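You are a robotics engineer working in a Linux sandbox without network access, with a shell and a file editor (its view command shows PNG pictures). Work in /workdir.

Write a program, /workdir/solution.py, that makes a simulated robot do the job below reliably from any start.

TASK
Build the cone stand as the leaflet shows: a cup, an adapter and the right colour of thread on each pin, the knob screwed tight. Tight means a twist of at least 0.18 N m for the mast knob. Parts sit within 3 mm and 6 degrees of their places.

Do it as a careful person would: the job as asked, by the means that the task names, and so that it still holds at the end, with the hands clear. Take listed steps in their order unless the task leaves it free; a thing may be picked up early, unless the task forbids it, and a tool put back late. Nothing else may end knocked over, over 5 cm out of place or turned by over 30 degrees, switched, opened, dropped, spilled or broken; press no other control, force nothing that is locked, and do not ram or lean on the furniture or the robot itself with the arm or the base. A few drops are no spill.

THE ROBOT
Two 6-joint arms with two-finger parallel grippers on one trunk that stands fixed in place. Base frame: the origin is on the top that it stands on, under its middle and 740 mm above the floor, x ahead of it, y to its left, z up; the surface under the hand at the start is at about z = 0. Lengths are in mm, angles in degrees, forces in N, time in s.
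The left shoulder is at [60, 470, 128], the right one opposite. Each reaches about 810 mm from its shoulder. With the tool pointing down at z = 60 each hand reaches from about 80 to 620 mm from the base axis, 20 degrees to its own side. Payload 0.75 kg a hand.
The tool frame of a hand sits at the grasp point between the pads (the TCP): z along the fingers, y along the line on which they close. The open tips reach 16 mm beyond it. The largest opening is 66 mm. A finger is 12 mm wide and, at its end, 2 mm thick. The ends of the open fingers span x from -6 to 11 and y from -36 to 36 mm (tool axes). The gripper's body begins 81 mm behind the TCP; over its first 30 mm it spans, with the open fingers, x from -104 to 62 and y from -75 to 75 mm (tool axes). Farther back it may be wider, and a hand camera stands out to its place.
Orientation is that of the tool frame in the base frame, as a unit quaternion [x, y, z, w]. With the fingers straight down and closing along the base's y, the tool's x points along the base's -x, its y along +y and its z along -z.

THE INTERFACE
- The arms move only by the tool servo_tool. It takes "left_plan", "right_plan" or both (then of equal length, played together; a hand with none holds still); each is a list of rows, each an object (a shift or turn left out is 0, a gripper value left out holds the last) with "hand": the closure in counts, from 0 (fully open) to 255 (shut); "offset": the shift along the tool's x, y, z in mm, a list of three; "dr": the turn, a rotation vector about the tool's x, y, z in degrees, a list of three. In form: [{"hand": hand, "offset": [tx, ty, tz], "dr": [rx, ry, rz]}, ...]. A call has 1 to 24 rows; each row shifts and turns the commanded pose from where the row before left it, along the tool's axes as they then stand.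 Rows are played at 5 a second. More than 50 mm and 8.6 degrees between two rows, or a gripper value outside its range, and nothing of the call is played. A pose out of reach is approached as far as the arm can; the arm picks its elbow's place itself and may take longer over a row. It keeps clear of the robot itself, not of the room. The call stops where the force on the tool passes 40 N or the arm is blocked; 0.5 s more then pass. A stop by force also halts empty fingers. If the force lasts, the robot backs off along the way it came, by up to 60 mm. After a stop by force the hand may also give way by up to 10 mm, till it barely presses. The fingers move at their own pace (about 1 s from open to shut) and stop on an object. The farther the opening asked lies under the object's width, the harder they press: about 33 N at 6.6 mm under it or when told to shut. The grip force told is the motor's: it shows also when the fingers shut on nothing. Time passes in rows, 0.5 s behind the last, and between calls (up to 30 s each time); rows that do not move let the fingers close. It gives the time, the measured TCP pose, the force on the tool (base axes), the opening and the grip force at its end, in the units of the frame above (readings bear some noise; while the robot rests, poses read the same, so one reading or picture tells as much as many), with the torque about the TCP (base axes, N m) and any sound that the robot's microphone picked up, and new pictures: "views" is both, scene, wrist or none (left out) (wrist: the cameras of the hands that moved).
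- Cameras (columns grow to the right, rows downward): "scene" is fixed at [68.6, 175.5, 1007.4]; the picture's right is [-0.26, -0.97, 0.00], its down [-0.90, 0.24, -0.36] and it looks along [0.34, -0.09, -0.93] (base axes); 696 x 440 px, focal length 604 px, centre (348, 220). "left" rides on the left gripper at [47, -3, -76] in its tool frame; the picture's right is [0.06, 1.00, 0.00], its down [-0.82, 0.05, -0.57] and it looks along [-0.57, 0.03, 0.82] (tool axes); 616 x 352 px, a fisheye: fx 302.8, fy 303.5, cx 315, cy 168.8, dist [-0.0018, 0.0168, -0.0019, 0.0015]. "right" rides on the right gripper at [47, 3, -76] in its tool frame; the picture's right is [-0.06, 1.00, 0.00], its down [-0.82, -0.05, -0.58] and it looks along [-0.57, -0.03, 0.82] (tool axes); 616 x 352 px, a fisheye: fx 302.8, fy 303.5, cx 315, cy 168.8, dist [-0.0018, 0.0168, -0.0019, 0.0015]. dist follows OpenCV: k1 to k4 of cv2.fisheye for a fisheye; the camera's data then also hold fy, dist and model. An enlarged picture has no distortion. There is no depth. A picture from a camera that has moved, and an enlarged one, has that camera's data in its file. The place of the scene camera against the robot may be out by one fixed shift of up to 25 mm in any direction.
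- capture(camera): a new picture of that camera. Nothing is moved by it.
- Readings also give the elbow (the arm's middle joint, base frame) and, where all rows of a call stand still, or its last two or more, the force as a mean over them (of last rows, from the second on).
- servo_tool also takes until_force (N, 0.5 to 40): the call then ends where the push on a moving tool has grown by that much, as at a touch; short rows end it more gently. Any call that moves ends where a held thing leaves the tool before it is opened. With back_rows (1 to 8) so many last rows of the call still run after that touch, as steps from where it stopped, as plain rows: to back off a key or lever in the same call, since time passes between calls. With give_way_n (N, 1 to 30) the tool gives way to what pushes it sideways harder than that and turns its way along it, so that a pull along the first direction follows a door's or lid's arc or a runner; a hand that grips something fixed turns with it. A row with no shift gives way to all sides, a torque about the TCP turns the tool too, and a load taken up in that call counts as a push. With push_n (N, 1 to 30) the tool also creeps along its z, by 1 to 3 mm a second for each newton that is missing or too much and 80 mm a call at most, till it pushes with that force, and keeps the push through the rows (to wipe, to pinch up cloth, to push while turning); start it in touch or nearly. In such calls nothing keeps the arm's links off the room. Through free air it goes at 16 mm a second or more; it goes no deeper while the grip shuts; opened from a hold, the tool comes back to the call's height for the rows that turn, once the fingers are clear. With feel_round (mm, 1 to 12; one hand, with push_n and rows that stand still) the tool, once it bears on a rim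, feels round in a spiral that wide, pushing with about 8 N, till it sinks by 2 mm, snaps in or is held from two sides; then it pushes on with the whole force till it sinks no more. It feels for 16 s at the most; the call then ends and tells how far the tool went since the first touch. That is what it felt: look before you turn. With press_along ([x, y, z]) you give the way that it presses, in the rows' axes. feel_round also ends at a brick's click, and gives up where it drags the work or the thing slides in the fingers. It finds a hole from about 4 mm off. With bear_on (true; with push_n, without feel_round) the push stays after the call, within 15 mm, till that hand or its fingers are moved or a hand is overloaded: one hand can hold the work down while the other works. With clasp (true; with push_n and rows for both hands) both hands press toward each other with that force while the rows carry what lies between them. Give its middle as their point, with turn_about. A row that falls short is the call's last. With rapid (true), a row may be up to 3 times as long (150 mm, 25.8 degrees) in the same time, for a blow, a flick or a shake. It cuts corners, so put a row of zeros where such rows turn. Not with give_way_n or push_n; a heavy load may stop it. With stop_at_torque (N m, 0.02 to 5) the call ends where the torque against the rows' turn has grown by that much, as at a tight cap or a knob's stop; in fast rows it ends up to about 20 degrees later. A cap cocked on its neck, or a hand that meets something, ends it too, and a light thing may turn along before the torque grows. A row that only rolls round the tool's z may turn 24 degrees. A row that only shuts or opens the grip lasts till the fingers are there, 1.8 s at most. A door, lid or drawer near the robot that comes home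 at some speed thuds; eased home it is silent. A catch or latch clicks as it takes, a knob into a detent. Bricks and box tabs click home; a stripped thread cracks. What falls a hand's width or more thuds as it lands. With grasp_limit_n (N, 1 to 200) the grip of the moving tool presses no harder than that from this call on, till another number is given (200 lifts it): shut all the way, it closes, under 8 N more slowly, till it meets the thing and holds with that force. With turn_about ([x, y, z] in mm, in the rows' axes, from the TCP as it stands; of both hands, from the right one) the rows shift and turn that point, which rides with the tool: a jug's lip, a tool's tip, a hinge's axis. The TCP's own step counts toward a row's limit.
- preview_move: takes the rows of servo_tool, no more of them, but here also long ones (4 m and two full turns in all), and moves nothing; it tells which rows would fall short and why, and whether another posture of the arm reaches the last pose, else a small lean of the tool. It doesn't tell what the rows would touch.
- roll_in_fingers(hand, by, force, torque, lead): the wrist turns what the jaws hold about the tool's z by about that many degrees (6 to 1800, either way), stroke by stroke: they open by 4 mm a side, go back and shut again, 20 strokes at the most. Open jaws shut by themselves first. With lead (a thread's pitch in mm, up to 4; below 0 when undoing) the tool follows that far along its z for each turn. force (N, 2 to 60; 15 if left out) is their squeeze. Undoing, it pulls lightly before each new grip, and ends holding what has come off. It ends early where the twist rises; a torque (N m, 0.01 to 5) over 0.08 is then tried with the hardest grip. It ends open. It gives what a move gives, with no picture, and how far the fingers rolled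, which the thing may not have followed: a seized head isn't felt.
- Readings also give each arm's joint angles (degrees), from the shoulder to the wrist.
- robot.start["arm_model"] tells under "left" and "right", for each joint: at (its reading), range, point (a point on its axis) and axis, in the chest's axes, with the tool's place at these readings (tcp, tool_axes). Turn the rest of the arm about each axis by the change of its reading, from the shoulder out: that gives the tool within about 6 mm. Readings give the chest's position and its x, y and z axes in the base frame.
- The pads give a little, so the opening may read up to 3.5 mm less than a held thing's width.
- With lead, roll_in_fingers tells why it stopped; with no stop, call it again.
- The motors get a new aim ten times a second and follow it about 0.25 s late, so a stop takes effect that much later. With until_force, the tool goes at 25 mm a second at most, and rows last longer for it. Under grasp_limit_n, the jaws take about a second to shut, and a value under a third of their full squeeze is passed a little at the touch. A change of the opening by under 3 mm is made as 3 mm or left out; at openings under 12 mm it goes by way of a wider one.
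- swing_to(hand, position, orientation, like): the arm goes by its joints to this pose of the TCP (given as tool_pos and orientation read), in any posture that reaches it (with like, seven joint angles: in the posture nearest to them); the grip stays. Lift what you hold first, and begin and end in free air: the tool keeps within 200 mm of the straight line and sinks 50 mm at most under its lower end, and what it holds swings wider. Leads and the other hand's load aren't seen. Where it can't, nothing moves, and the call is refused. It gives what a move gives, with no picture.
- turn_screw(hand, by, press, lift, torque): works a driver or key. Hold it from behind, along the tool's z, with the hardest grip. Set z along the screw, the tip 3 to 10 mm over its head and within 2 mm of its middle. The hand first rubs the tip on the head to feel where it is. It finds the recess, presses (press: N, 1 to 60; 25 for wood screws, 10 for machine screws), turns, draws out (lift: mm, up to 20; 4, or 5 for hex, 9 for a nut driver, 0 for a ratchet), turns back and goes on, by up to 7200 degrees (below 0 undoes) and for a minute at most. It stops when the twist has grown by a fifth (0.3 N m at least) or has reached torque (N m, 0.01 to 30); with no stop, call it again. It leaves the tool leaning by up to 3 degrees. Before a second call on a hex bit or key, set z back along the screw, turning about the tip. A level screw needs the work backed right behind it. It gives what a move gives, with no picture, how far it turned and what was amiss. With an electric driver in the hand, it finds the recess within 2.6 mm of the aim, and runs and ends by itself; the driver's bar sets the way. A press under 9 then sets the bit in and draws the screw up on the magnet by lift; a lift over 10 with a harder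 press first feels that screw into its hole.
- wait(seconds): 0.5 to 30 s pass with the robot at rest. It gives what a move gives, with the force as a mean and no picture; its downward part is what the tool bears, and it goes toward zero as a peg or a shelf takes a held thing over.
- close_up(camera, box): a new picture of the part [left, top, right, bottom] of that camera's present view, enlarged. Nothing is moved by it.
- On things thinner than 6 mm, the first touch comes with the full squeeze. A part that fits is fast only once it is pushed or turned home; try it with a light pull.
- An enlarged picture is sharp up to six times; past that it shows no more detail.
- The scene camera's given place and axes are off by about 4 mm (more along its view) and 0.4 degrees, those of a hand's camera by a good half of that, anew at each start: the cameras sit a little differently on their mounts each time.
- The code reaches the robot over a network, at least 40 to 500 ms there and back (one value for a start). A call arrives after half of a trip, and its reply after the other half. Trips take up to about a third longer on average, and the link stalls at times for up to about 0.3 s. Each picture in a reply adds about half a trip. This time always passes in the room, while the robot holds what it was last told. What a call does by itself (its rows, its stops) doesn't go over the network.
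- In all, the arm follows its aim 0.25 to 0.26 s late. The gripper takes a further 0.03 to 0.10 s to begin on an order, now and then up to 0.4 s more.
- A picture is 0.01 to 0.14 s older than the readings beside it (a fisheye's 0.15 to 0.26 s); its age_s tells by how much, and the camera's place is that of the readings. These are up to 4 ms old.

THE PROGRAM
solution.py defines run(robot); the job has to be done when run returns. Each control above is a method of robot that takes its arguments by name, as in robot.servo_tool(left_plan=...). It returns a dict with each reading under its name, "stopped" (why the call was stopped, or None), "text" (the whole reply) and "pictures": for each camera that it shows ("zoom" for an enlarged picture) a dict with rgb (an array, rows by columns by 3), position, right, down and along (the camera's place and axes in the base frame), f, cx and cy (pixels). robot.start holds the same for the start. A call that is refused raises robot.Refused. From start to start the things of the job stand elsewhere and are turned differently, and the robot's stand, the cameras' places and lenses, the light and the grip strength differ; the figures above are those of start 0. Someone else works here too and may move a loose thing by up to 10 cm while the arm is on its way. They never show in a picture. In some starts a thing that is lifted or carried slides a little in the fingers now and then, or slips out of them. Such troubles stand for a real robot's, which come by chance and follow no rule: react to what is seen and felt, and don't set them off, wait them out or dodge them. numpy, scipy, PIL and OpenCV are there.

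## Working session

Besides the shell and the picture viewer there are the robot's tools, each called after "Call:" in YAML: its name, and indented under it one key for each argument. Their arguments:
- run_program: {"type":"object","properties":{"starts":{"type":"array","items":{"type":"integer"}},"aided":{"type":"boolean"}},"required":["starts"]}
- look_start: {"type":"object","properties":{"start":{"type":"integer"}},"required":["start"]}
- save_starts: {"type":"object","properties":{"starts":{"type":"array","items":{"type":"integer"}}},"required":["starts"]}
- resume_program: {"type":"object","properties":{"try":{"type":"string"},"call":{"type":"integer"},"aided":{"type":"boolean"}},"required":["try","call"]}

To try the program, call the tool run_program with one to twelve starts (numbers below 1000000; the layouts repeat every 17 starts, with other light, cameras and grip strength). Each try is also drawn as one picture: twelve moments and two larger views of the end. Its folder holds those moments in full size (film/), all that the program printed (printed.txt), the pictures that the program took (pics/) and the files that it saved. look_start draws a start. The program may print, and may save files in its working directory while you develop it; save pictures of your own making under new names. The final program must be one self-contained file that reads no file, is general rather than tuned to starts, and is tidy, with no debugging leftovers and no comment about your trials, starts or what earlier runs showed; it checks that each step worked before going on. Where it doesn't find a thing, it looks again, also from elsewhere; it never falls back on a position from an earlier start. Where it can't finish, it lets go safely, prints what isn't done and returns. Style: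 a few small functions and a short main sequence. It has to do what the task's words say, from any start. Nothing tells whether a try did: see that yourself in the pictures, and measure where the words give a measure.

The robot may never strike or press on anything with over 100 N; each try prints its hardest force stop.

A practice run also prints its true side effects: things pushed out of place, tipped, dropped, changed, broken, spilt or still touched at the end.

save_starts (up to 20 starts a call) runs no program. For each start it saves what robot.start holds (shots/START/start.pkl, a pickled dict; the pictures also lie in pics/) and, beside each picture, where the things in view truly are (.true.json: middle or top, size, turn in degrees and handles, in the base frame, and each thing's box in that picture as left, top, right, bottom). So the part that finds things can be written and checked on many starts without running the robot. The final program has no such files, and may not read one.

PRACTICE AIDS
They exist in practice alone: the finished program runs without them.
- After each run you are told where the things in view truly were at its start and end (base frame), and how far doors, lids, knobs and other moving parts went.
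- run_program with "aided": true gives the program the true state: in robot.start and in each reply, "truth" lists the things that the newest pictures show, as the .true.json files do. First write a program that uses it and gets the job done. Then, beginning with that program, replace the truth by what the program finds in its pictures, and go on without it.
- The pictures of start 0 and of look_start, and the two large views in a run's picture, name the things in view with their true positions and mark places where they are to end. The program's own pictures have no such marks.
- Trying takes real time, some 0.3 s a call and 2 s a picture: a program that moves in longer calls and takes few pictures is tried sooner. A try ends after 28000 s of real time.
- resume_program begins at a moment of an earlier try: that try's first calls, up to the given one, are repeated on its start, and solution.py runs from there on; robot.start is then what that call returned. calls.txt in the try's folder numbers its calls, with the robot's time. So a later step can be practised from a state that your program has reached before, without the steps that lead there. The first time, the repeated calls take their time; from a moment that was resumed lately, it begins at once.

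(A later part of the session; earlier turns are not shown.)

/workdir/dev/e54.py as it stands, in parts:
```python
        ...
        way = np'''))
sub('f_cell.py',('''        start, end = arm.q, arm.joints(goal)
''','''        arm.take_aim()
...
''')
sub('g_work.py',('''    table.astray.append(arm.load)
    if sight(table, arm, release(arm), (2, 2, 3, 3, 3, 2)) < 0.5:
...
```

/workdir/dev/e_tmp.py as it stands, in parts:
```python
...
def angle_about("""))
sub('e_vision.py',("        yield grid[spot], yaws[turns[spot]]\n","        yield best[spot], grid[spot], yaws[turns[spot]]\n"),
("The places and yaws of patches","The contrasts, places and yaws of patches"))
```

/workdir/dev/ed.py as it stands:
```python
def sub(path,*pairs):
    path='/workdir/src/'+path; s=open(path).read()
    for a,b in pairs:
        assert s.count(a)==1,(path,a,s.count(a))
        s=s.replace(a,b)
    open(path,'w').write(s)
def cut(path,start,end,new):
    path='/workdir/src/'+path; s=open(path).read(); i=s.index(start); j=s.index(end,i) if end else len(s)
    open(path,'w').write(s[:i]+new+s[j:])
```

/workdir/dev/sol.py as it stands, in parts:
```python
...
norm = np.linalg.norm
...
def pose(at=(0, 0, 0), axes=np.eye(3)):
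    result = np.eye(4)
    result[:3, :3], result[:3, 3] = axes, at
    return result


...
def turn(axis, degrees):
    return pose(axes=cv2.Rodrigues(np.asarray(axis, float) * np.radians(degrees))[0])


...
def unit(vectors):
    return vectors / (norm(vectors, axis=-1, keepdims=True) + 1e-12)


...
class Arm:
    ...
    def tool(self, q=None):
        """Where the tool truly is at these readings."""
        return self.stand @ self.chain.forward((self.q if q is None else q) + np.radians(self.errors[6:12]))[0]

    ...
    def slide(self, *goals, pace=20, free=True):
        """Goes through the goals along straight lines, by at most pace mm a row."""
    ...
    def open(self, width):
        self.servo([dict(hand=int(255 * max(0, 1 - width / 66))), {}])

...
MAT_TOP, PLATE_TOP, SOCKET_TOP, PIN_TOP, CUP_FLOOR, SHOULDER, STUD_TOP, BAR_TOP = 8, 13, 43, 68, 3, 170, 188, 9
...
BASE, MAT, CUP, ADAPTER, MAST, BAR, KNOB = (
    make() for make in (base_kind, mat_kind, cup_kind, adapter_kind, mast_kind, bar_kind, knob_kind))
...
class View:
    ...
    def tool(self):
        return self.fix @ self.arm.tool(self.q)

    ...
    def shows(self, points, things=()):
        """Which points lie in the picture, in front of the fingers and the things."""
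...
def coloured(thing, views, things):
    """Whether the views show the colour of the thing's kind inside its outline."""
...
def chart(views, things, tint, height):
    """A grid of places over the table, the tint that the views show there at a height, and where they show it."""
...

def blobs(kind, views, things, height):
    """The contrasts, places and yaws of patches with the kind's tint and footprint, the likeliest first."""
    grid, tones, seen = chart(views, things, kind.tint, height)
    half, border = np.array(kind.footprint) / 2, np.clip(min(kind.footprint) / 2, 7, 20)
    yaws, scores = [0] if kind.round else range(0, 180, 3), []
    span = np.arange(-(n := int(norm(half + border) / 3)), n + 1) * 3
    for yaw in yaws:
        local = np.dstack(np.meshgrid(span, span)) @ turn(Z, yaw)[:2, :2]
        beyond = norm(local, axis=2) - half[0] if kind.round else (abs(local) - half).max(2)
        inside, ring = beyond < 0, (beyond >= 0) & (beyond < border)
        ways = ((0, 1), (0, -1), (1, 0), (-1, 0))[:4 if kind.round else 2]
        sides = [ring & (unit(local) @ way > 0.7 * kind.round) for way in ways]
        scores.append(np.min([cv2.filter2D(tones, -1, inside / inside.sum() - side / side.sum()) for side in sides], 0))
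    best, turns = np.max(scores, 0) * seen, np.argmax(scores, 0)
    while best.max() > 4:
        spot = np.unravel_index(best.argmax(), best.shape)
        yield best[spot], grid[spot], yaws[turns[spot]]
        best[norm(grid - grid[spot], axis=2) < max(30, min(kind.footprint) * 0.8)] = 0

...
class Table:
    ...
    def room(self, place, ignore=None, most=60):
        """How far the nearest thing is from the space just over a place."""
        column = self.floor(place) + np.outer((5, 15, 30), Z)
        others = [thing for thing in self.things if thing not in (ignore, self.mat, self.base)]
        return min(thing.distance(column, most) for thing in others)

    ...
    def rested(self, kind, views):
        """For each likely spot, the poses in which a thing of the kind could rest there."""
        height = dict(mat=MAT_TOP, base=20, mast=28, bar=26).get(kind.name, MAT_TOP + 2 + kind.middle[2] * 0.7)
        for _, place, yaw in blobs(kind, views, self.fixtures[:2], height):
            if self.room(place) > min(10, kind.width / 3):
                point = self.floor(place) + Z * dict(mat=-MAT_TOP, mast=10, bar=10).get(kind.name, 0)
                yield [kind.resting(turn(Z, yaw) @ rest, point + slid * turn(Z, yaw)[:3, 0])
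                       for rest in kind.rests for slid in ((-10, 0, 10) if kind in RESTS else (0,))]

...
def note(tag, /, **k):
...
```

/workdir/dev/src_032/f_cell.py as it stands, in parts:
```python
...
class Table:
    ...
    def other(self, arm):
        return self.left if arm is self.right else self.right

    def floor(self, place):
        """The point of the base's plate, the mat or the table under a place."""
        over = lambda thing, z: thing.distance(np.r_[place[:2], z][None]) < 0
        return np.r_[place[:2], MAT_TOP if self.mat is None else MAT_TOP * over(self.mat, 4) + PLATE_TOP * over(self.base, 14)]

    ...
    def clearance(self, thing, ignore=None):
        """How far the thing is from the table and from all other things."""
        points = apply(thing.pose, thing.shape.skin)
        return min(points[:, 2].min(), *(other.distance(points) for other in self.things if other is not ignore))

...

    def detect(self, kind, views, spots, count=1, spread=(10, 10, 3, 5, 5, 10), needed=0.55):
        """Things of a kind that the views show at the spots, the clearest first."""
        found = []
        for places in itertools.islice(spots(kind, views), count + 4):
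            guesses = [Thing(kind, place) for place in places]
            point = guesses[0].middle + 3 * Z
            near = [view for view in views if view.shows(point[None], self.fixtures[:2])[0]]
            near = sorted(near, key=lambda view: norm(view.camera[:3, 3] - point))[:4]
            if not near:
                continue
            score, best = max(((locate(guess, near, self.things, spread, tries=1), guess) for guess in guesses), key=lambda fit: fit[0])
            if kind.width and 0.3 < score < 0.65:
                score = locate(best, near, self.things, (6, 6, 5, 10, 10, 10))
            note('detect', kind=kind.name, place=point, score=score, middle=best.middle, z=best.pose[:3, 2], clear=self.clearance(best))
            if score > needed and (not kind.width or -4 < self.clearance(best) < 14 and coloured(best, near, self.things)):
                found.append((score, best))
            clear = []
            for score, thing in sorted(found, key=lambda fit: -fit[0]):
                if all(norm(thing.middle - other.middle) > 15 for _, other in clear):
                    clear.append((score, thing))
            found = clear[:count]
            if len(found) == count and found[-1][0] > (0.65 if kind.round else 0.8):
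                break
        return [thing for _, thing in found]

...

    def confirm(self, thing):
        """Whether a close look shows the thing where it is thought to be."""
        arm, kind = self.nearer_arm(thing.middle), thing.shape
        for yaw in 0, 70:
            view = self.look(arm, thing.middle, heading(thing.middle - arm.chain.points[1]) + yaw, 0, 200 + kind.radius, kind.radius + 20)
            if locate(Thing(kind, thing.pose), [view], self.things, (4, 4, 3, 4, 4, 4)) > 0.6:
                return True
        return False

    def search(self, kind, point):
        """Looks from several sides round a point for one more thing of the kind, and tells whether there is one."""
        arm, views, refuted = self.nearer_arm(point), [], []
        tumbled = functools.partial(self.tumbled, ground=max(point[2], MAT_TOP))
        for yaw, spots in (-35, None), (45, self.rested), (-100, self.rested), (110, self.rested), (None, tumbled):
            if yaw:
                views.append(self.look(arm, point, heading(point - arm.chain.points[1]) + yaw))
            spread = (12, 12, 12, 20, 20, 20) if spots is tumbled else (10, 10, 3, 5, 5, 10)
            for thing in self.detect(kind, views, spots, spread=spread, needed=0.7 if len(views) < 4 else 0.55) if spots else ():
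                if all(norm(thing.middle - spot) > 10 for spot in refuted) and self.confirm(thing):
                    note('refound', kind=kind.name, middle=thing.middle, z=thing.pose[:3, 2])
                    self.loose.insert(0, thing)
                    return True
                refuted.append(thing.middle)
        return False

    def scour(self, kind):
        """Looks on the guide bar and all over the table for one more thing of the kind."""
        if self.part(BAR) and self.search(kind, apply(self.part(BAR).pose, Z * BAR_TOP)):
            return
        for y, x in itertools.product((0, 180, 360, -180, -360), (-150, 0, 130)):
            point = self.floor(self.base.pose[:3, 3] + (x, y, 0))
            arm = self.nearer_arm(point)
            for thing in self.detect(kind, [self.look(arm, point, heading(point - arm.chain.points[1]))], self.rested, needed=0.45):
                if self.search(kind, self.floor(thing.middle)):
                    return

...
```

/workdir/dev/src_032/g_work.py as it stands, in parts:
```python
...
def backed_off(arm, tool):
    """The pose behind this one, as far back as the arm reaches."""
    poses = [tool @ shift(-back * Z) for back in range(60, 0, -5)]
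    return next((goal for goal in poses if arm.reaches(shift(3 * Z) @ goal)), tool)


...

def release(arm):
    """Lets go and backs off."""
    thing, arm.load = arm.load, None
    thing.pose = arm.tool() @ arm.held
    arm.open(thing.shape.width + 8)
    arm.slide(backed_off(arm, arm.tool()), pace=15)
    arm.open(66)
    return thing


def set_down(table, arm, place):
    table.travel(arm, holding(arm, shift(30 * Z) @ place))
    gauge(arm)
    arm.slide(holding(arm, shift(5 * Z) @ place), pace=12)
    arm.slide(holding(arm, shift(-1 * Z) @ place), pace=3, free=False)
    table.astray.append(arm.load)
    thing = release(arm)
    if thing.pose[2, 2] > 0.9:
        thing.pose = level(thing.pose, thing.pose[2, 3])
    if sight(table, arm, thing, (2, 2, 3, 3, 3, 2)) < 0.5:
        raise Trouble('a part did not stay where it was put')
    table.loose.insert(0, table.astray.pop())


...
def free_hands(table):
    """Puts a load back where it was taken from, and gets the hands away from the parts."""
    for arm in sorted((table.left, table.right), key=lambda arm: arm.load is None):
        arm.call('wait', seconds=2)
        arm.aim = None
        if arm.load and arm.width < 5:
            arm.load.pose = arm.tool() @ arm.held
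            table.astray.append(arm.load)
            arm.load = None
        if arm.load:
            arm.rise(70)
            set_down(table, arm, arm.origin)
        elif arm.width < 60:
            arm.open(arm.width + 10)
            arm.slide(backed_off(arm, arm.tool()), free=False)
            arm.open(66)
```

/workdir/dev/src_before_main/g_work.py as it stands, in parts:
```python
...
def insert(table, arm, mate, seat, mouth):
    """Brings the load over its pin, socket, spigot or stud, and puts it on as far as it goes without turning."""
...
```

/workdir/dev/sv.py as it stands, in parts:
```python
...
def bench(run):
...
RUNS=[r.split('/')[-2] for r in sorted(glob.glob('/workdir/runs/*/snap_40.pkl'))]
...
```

View /tmp/m.png

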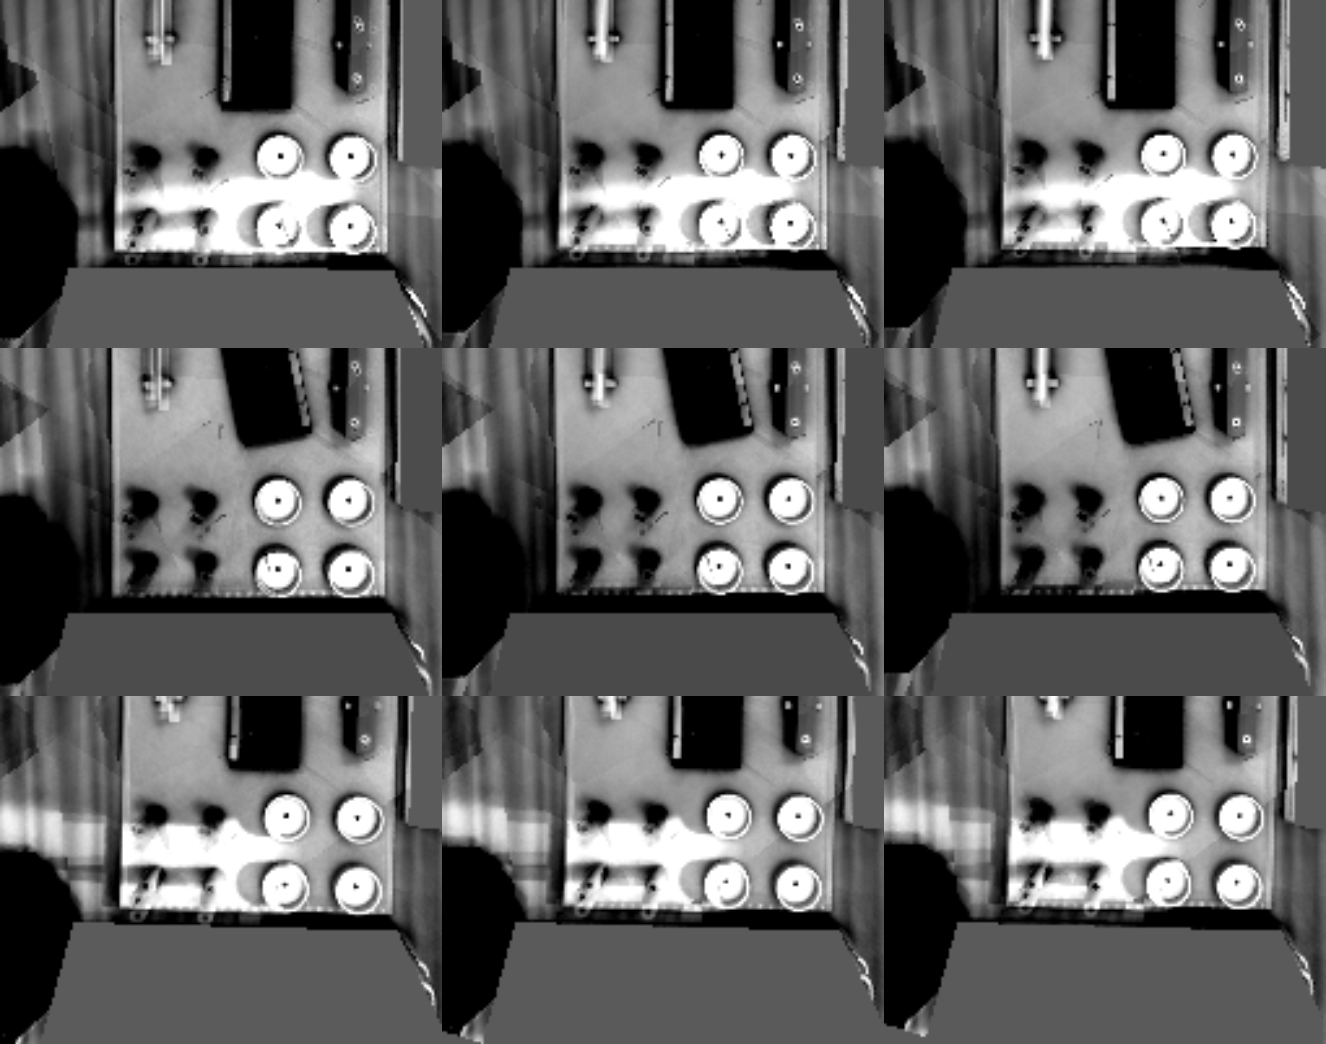

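```bash
cd /workdir/dev; cat > e55.py <<'E'
from ed import *
cut('e_vision.py','def blobs(kind','    best, turns =','''def contrast(tones, footprint, yaw=0):
    """At each place of a chart, how much a patch of that size stands out against the likest of its sides."""
    half, border, circular = np.array(footprint) / 2, np.clip(min(footprint) / 2, 7, 20), footprint[0] == footprint[1]
    span = np.arange(-(n := int(norm(half + border) / 3)), n + 1) * 3
    local = np.dstack(np.meshgrid(span, span)) @ turn(Z, yaw)[:2, :2]
    beyond = norm(local, axis=2) - half[0] if circular else (abs(local) - half).max(2)
    inside, ring = beyond < 0, (beyond >= 0) & (beyond < border)
    sides = [ring & (unit(local) @ way > 0.7 * circular) for way in ((0, 1), (0, -1), (1, 0), (-1, 0))[:4 if circular else 2]]
    return np.min([cv2.filter2D(tones, -1, inside / inside.sum() - side / side.sum()) for side in sides], 0)


def blobs(kind, views, things, height):
    """The contrasts, places and yaws of patches with the kind's tint and footprint, the likeliest first."""
    grid, tones, seen = chart(views, things, kind.tint, height)
    yaws = [0] if kind.round else range(0, 180, 3)
    scores = [contrast(tones, kind.footprint, yaw) for yaw in yaws]
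    if kind is CUP:  # in sunlight the mat is as bright as a cup, but the cup's hole still shows
        scores[0] += contrast(-tones, (7, 7))
''')
sub('f_cell.py',("dict(mat=MAT_TOP, base=20, mast=28, bar=26)","dict(mat=MAT_TOP, base=20, cup=12, mast=28, bar=26)"))
E
cat ed.py; python e55.py; ./build.sh; sed -n '/^def contrast/,/^# ----/p' sol.py
cat > t55.py <<'E'
from sv import *
import sol
runs=[r.split('/')[-2] for r in sorted(glob.glob('/workdir/runs/*/snap_5?.pkl'))]+RUNS
for run in runs[int(sys.argv[1])::2]:
    T,V,tr,S=bench(run); cups=[p for n,p,t in tr if n=='cup']; s=''
    for views in V,V[:1],V[7:8],V[8:9],V[9:10]:
        B=[b for b in itertools.islice(blobs(CUP,views,T.fixtures[:2],12),12) if T.room(b[1])>10]
        vis=[p for p in cups if any(v.shows(p[None],T.fixtures[:2])[0] for v in views)]
        r=[next((i for i,b in enumerate(B) if norm(b[1]-p[:2])<9),99) for p in vis]
        s+=' | %s'%sorted(r)+(' %.0f/%.0f'%(B[3][0],B[4][0]) if views is V and len(B)>4 else '')
    m=[p for n,p,t in tr if n=='mast'][0]; B=[b for b in itertools.islice(blobs(MAST,V,T.fixtures[:2],28),12) if T.room(b[1])>4]
    print(run,s,'mast',next((i for i,b in enumerate(B) if norm(b[1]-m[:2])<25),99),flush=True)
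E
(python t55.py 0 > /tmp/o0 & python t55.py 1 > /tmp/o1; wait); cat /tmp/o0 /tmp/o1
```

```text
def sub(path,*pairs):
    path='/workdir/src/'+path; s=open(path).read()
    for a,b in pairs:
        assert s.count(a)==1,(path,a,s.count(a))
        s=s.replace(a,b)
    open(path,'w').write(s)
def cut(path,start,end,new):
    path='/workdir/src/'+path; s=open(path).read(); i=s.index(start); j=s.index(end,i) if end else len(s)
    open(path,'w').write(s[:i]+new+s[j:])
def contrast(tones, footprint, yaw=0):
    """At each place of a chart, how much a patch of that size stands out against the likest of its sides."""
    half, border, circular = np.array(footprint) / 2, np.clip(min(footprint) / 2, 7, 20), footprint[0] == footprint[1]
    span = np.arange(-(n := int(norm(half + border) / 3)), n + 1) * 3
    local = np.dstack(np.meshgrid(span, span)) @ turn(Z, yaw)[:2, :2]
    beyond = norm(local, axis=2) - half[0] if circular else (abs(local) - half).max(2)
    inside, ring = beyond < 0, (beyond >= 0) & (beyond < border)
    sides = [ring & (unit(local) @ way > 0.7 * circular) for way in ((0, 1), (0, -1), (1, 0), (-1, 0))[:4 if circular else 2]]
    return np.min([cv2.filter2D(tones, -1, inside / inside.sum() - side / side.sum()) for side in sides], 0)


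def blobs(kind, views, things, height):
    """The contrasts, places and yaws of patches with the kind's tint and footprint, the likeliest first."""
    grid, tones, seen = chart(views, things, kind.tint, height)
    yaws = [0] if kind.round else range(0, 180, 3)
    scores = [contrast(tones, kind.footprint, yaw) for yaw in yaws]
    if kind is CUP:  # in sunlight the mat is as bright as a cup, but the cup's hole still shows
        scores[0] += contrast(-tones, (7, 7))
    best, turns = np.max(scores, 0) * seen, np.argmax(scores, 0)
    while best.max() > 4:
        spot = np.unravel_index(best.argmax(), best.shape)
        yield best[spot], grid[spot], yaws[turns[spot]]
        best[norm(grid - grid[spot], axis=2) < max(30, min(kind.footprint) * 0.8)] = 0

# ---------------------------------------------------------------- the table
032_start131  | [0, 1, 2, 3] 91/34 | [0, 1, 2] | [] | [0, 1, 2, 3] | [0, 1, 3, 8] mast 0
032_start137  | [0, 1, 2, 3] 93/19 | [0, 1] | [] | [0, 1, 2, 3] | [1, 2, 3, 4] mast 1
032_start144  | [0, 1, 2, 3] 93/36 | [0] | [] | [0, 1, 2, 3] | [0, 2, 3, 4] mast 0
032_start146  | [0, 1, 2, 3] 97/35 | [0, 1] | [] | [0, 1, 2, 3] | [1, 2, 3, 99] mast 0
032_start148  | [0, 1, 2, 3] 103/29 | [0, 1, 2] | [] | [0, 1, 2, 3] | [1, 2, 3, 5] mast 0
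032_start150  | [0, 1, 2, 3] 63/25 | [0, 1] | [] | [0, 1, 2, 5] | [1, 2, 3, 8] mast 0
025_start102  | [0, 1, 2, 3] 76/23 | [0, 1] | [] | [0, 1, 2, 3] | [1, 2, 4, 5] mast 0
025_start104  | [0, 1, 2, 3] 68/27 | [0] | [] | [0, 1, 2, 3] | [1, 2, 3, 4] mast 0
025_start106  | [0, 1, 2, 3] 95/32 | [0] | [] | [0, 1, 2, 3] | [1, 2, 3, 4] mast 0
025_start109  | [0, 1, 2, 3] 97/52 | [0, 1] | [] | [0, 1, 2, 3] | [1, 2, 3, 4] mast 0
025_start111  | [0, 1, 2, 3] 80/40 | [0] | [] | [0, 1, 2, 3] | [1, 2, 3, 4] mast 1
025_start113  | [0, 1, 2, 3] 83/34 | [0, 1] | [] | [0, 1, 2, 3] | [1, 2, 4, 5] mast 0
028_start115  | [0, 1, 2, 4] 72/59 | [0] | [] | [0, 1, 2, 3] | [1, 2, 3, 99] mast 0
028_start117  | [0, 1, 2, 3] 74/29 | [0, 1, 2, 3] | [] | [0, 1, 2, 3] | [0, 1, 2, 3] mast 0
028_start119  | [0, 1, 2, 3] 59/26 | [0, 1] | [] | [0, 2, 3, 5] | [1, 2, 5, 7] mast 0
028_start121  | [0, 1, 2, 3] 90/26 | [0] | [] | [0, 1, 2, 3] | [1, 2, 3, 4] mast 0
028_start124  | [0, 1, 2, 3] 105/19 | [0, 1] | [] | [0, 1, 2, 3] | [1, 3, 4, 7] mast 1
028_start129  | [0, 1, 2, 3] 109/28 | [0, 1] | [] | [0, 1, 2, 3] | [0, 1, 2, 3] mast 0
031_start132  | [0, 1, 2, 3] 66/36 | [0] | [] | [0, 1, 2, 3] | [2, 3, 5, 6] mast 0
031_start134  | [0, 1, 2, 3] 98/29 | [0, 1, 2, 3] | [] | [0, 1, 2, 3] | [0, 1, 2, 3] mast 0
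031_start136  | [0, 1, 2, 3] 90/23 | [0, 1] | [] | [0, 1, 2, 3] | [1, 2, 3, 4] mast 0
031_start138  | [0, 1, 2, 3] 91/22 | [0] | [] | [0, 1, 2, 3] | [0, 1, 4, 5] mast 0
031_start141  | [0, 1, 2, 3] 94/20 | [0, 1] | [] | [0, 1, 2, 3] | [1, 2, 3, 4] mast 0
031_start143  | [0, 1, 2, 3] 116/40 | [0, 1] | [] | [0, 1, 2, 3] | [1, 2, 3, 5] mast 0
032_start134  | [0, 1, 2, 3] 74/38 | [0, 1, 2, 4] | [] | [0, 1, 3, 4] | [0, 1, 2, 3] mast 0
032_start142  | [0, 1, 2, 3] 89/38 | [0, 1] | [] | [0, 1, 2, 3] | [1, 2, 3, 6] mast 0
032_start145  | [0, 1, 2, 3] 102/46 | [0] | [] | [0, 1, 2, 3] | [1, 2, 4, 5] mast 0
032_start147  | [0, 1, 2, 3] 83/31 | [0, 1] | [] | [0, 1, 2, 3] | [1, 4, 5, 8] mast 0
032_start149  | [0, 1, 2, 3] 81/73 | [0] | [] | [0, 1, 2, 3] | [1, 2, 3, 5] mast 0
032_start152  | [0, 1, 2, 3] 93/22 | [0, 1] | [] | [0, 1, 2, 3] | [1, 2, 3, 4] mast 0
025_start103  | [0, 1, 2, 3] 107/33 | [0, 1] | [] | [0, 1, 2, 3] | [0, 1, 3, 4] mast 2
025_start105  | [0, 1, 2, 3] 79/28 | [0, 1] | [] | [0, 1, 2, 3] | [2, 3, 4, 5] mast 0
025_start108  | [0, 1, 2, 3] 86/29 | [0, 1] | [] | [0, 1, 2, 3] | [0, 2, 3, 4] mast 0
025_start110  | [0, 1, 2, 3] 96/25 | [0, 2] | [] | [0, 1, 2, 3] | [1, 2, 3, 4] mast 0
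025_start112  | [0, 1, 2, 3] 113/40 | [0, 1] | [] | [0, 1, 2, 3] | [1, 2, 3, 4] mast 0
028_start114  | [0, 1, 2, 3] 81/30 | [0, 1, 2] | [] | [0, 1, 2, 3] | [1, 2, 3, 5] mast 0
028_start116  | [0, 1, 2, 3] 84/24 | [0, 1] | [] | [0, 1, 2, 3] | [0, 1, 2, 4] mast 0
028_start118  | [0, 1, 2, 3] 105/22 | [0, 1] | [] | [0, 1, 2, 3] | [1, 2, 3, 4] mast 0
028_start120  | [0, 1, 2, 3] 86/26 | [0, 1] | [] | [0, 1, 2, 3] | [1, 3, 4, 99] mast 2
028_start122  | [0, 1, 2, 3] 94/30 | [0, 1] | [] | [0, 1, 2, 3] | [1, 2, 4, 5] mast 0
028_start126  | [0, 1, 2, 3] 82/53 | [0, 1] | [] | [0, 1, 2, 3] | [0, 2, 3, 4] mast 0
031_start131  | [0, 1, 2, 3] 97/36 | [0, 1, 2, 99] | [] | [0, 1, 2, 3] | [0, 2, 3, 4] mast 0
031_start133  | [0, 1, 2, 3] 91/30 | [0, 1] | [] | [0, 1, 2, 3] | [1, 2, 3, 4] mast 0
031_start135  | [0, 1, 2, 3] 85/21 | [0, 1] | [] | [0, 1, 2, 3] | [1, 2, 3, 99] mast 0
031_start137  | [0, 1, 2, 3] 96/20 | [0, 1] | [] | [0, 1, 2, 3] | [1, 2, 3, 4] mast 1
031_start140  | [0, 1, 2, 3] 79/21 | [0, 2] | [] | [0, 1, 2, 3] | [1, 2, 7, 99] mast 0
031_start142  | [0, 1, 2, 3] 65/33 | [0, 1] | [] | [0, 1, 2, 3] | [1, 2, 3, 4] mast 0
```

```bash
cd /workdir/dev; cat > e56.py <<'E'
from ed import *
sub('f_cell.py',
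("""            if score > needed and (not kind.width or -4 < self.clearance(best) < 14 and coloured(best, near, self.things)):
""","""            if score > needed and (not kind.width or self.plausible(best, near)):
"""),
("""    def detect(self, kind,""",'''    def plausible(self, thing, views):
        """Whether a part that the views seem to show is a new one, of the right colour, and rests on something."""
        known = any(other.shape is thing.shape and norm(other.middle - thing.middle) < 8 for other in self.things)
        return not known and -4 < self.clearance(thing) < 14 and coloured(thing, views, self.things)

    def detect(self, kind,'''),
('''    def confirm(self, thing):
        """Whether a close look shows the thing where it is thought to be."""
''','''    def adopt(self, thing):
        """Counts the thing among the loose parts if a close look shows it where it is thought to be."""
'''),
("""(4, 4, 3, 4, 4, 4)) > 0.6:
                return True
""","""(4, 4, 3, 4, 4, 4)) > 0.6:
                note('refound', kind=kind.name, middle=thing.middle, z=thing.pose[:3, 2])
                self.loose.insert(0, thing)
                return True
"""),
("""self.confirm(thing):
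                    note('refound', kind=kind.name, middle=thing.middle, z=thing.pose[:3, 2])
                    self.loose.insert(0, thing)
""","""self.adopt(thing):
"""),
("""                if self.search(kind, self.floor(thing.middle)):
""","""                if self.search(kind, self.floor(thing.middle)) or self.adopt(thing):
"""))
cut('g_work.py','def release(arm):','def set_down','''def let_go(arm):
    """Opens the fingers and backs off. At the mast's head they open wide at once, or it sways and catches on them."""
    arm.open(66 if arm.tool()[2, 3] > SHOULDER else arm.width + 10)
    arm.slide(backed_off(arm, arm.tool()), pace=15, free=False)
    arm.open(66)


def release(arm):
    """Leaves the load where it is, and gives it."""
    thing, arm.load = arm.load, None
    thing.pose = arm.tool() @ arm.held
    let_go(arm)
    return thing


''')
sub('g_work.py',("""            arm.open(arm.width + 10)
            arm.slide(backed_off(arm, arm.tool()), free=False)
            arm.open(66)
""","""            let_go(arm)
"""))
E
python e56.py; ./build.sh; grep -h "shut " ../runs/032_*/log.txt | sed 's/.*width=//' | sort -n | awk '{print int($1)}' | uniq -c | tr '\n' ' '; for r in ../runs/032_*; do echo $r $(grep -c trimmed $r/log.txt) $(grep -c TROUBLE $r/log.txt) $(tail -1 $r/calls.txt); grep -h "TROUBLE" $r/log.txt | cut -c1-90 | head -4; done
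```

```text
      1 0       1 10      12 11      12 19      15 20      36 21       8 24       5 25       8 33      39 34      23 35       2 36      14 48      11 49      26 50 ../runs/032_start131 18 3 795 1489.8 s servo_tool
224 TROUBLE what=a move was stopped: stopped in row 6 (left hand): the held thing left the
405 TROUBLE what=the green cone is not where it was
464 TROUBLE what=a move was stopped: stopped in row 6 (left hand): the held thing left the
../runs/032_start134 15 1 682 1248.8 s servo_tool
282 TROUBLE what=the red cone is not where it was
../runs/032_start137 16 0 655 1287.6 s servo_tool
../runs/032_start142 16 11 2410 5849.8 s servo_tool
187 TROUBLE what=a move was stopped: stopped in row 8 (left hand): the held thing left the
559 TROUBLE what=the knob is not on its seat
763 TROUBLE what=no knob is to be seen
1002 TROUBLE what=no knob is to be seen
../runs/032_start144 16 2 686 1473.1 s servo_tool
70 TROUBLE what=a move was stopped: stopped in row 18 (left hand): the held thing left the
181 TROUBLE what=the cup is not where it was
../runs/032_start145 15 0 639 1144.3 s servo_tool
../runs/032_start146 15 1 668 1352.2 s servo_tool
190 TROUBLE what=the adapter is not where it was
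../runs/032_start147 17 1 696 1232.5 s servo_tool
352 TROUBLE what=the green cone is not where it was
../runs/032_start148 17 1 686 1382.0 s servo_tool
69 TROUBLE what=a move was stopped: stopped in row 10 (left hand): the held thing left the
../runs/032_start149 15 3 723 1436.2 s servo_tool
93 TROUBLE what=a move was stopped: stopped in row 6 (left hand): the held thing left the 
381 TROUBLE what=a move was stopped: stopped in row 6 (right hand): the held thing left th
474 TROUBLE what=a move was stopped: stopped in row 6 (left hand): the held thing left the
../runs/032_start150 16 0 723 1492.0 s servo_tool
../runs/032_start152 16 1 659 1277.8 s servo_tool
127 TROUBLE what=the fingers did not get the cup
```

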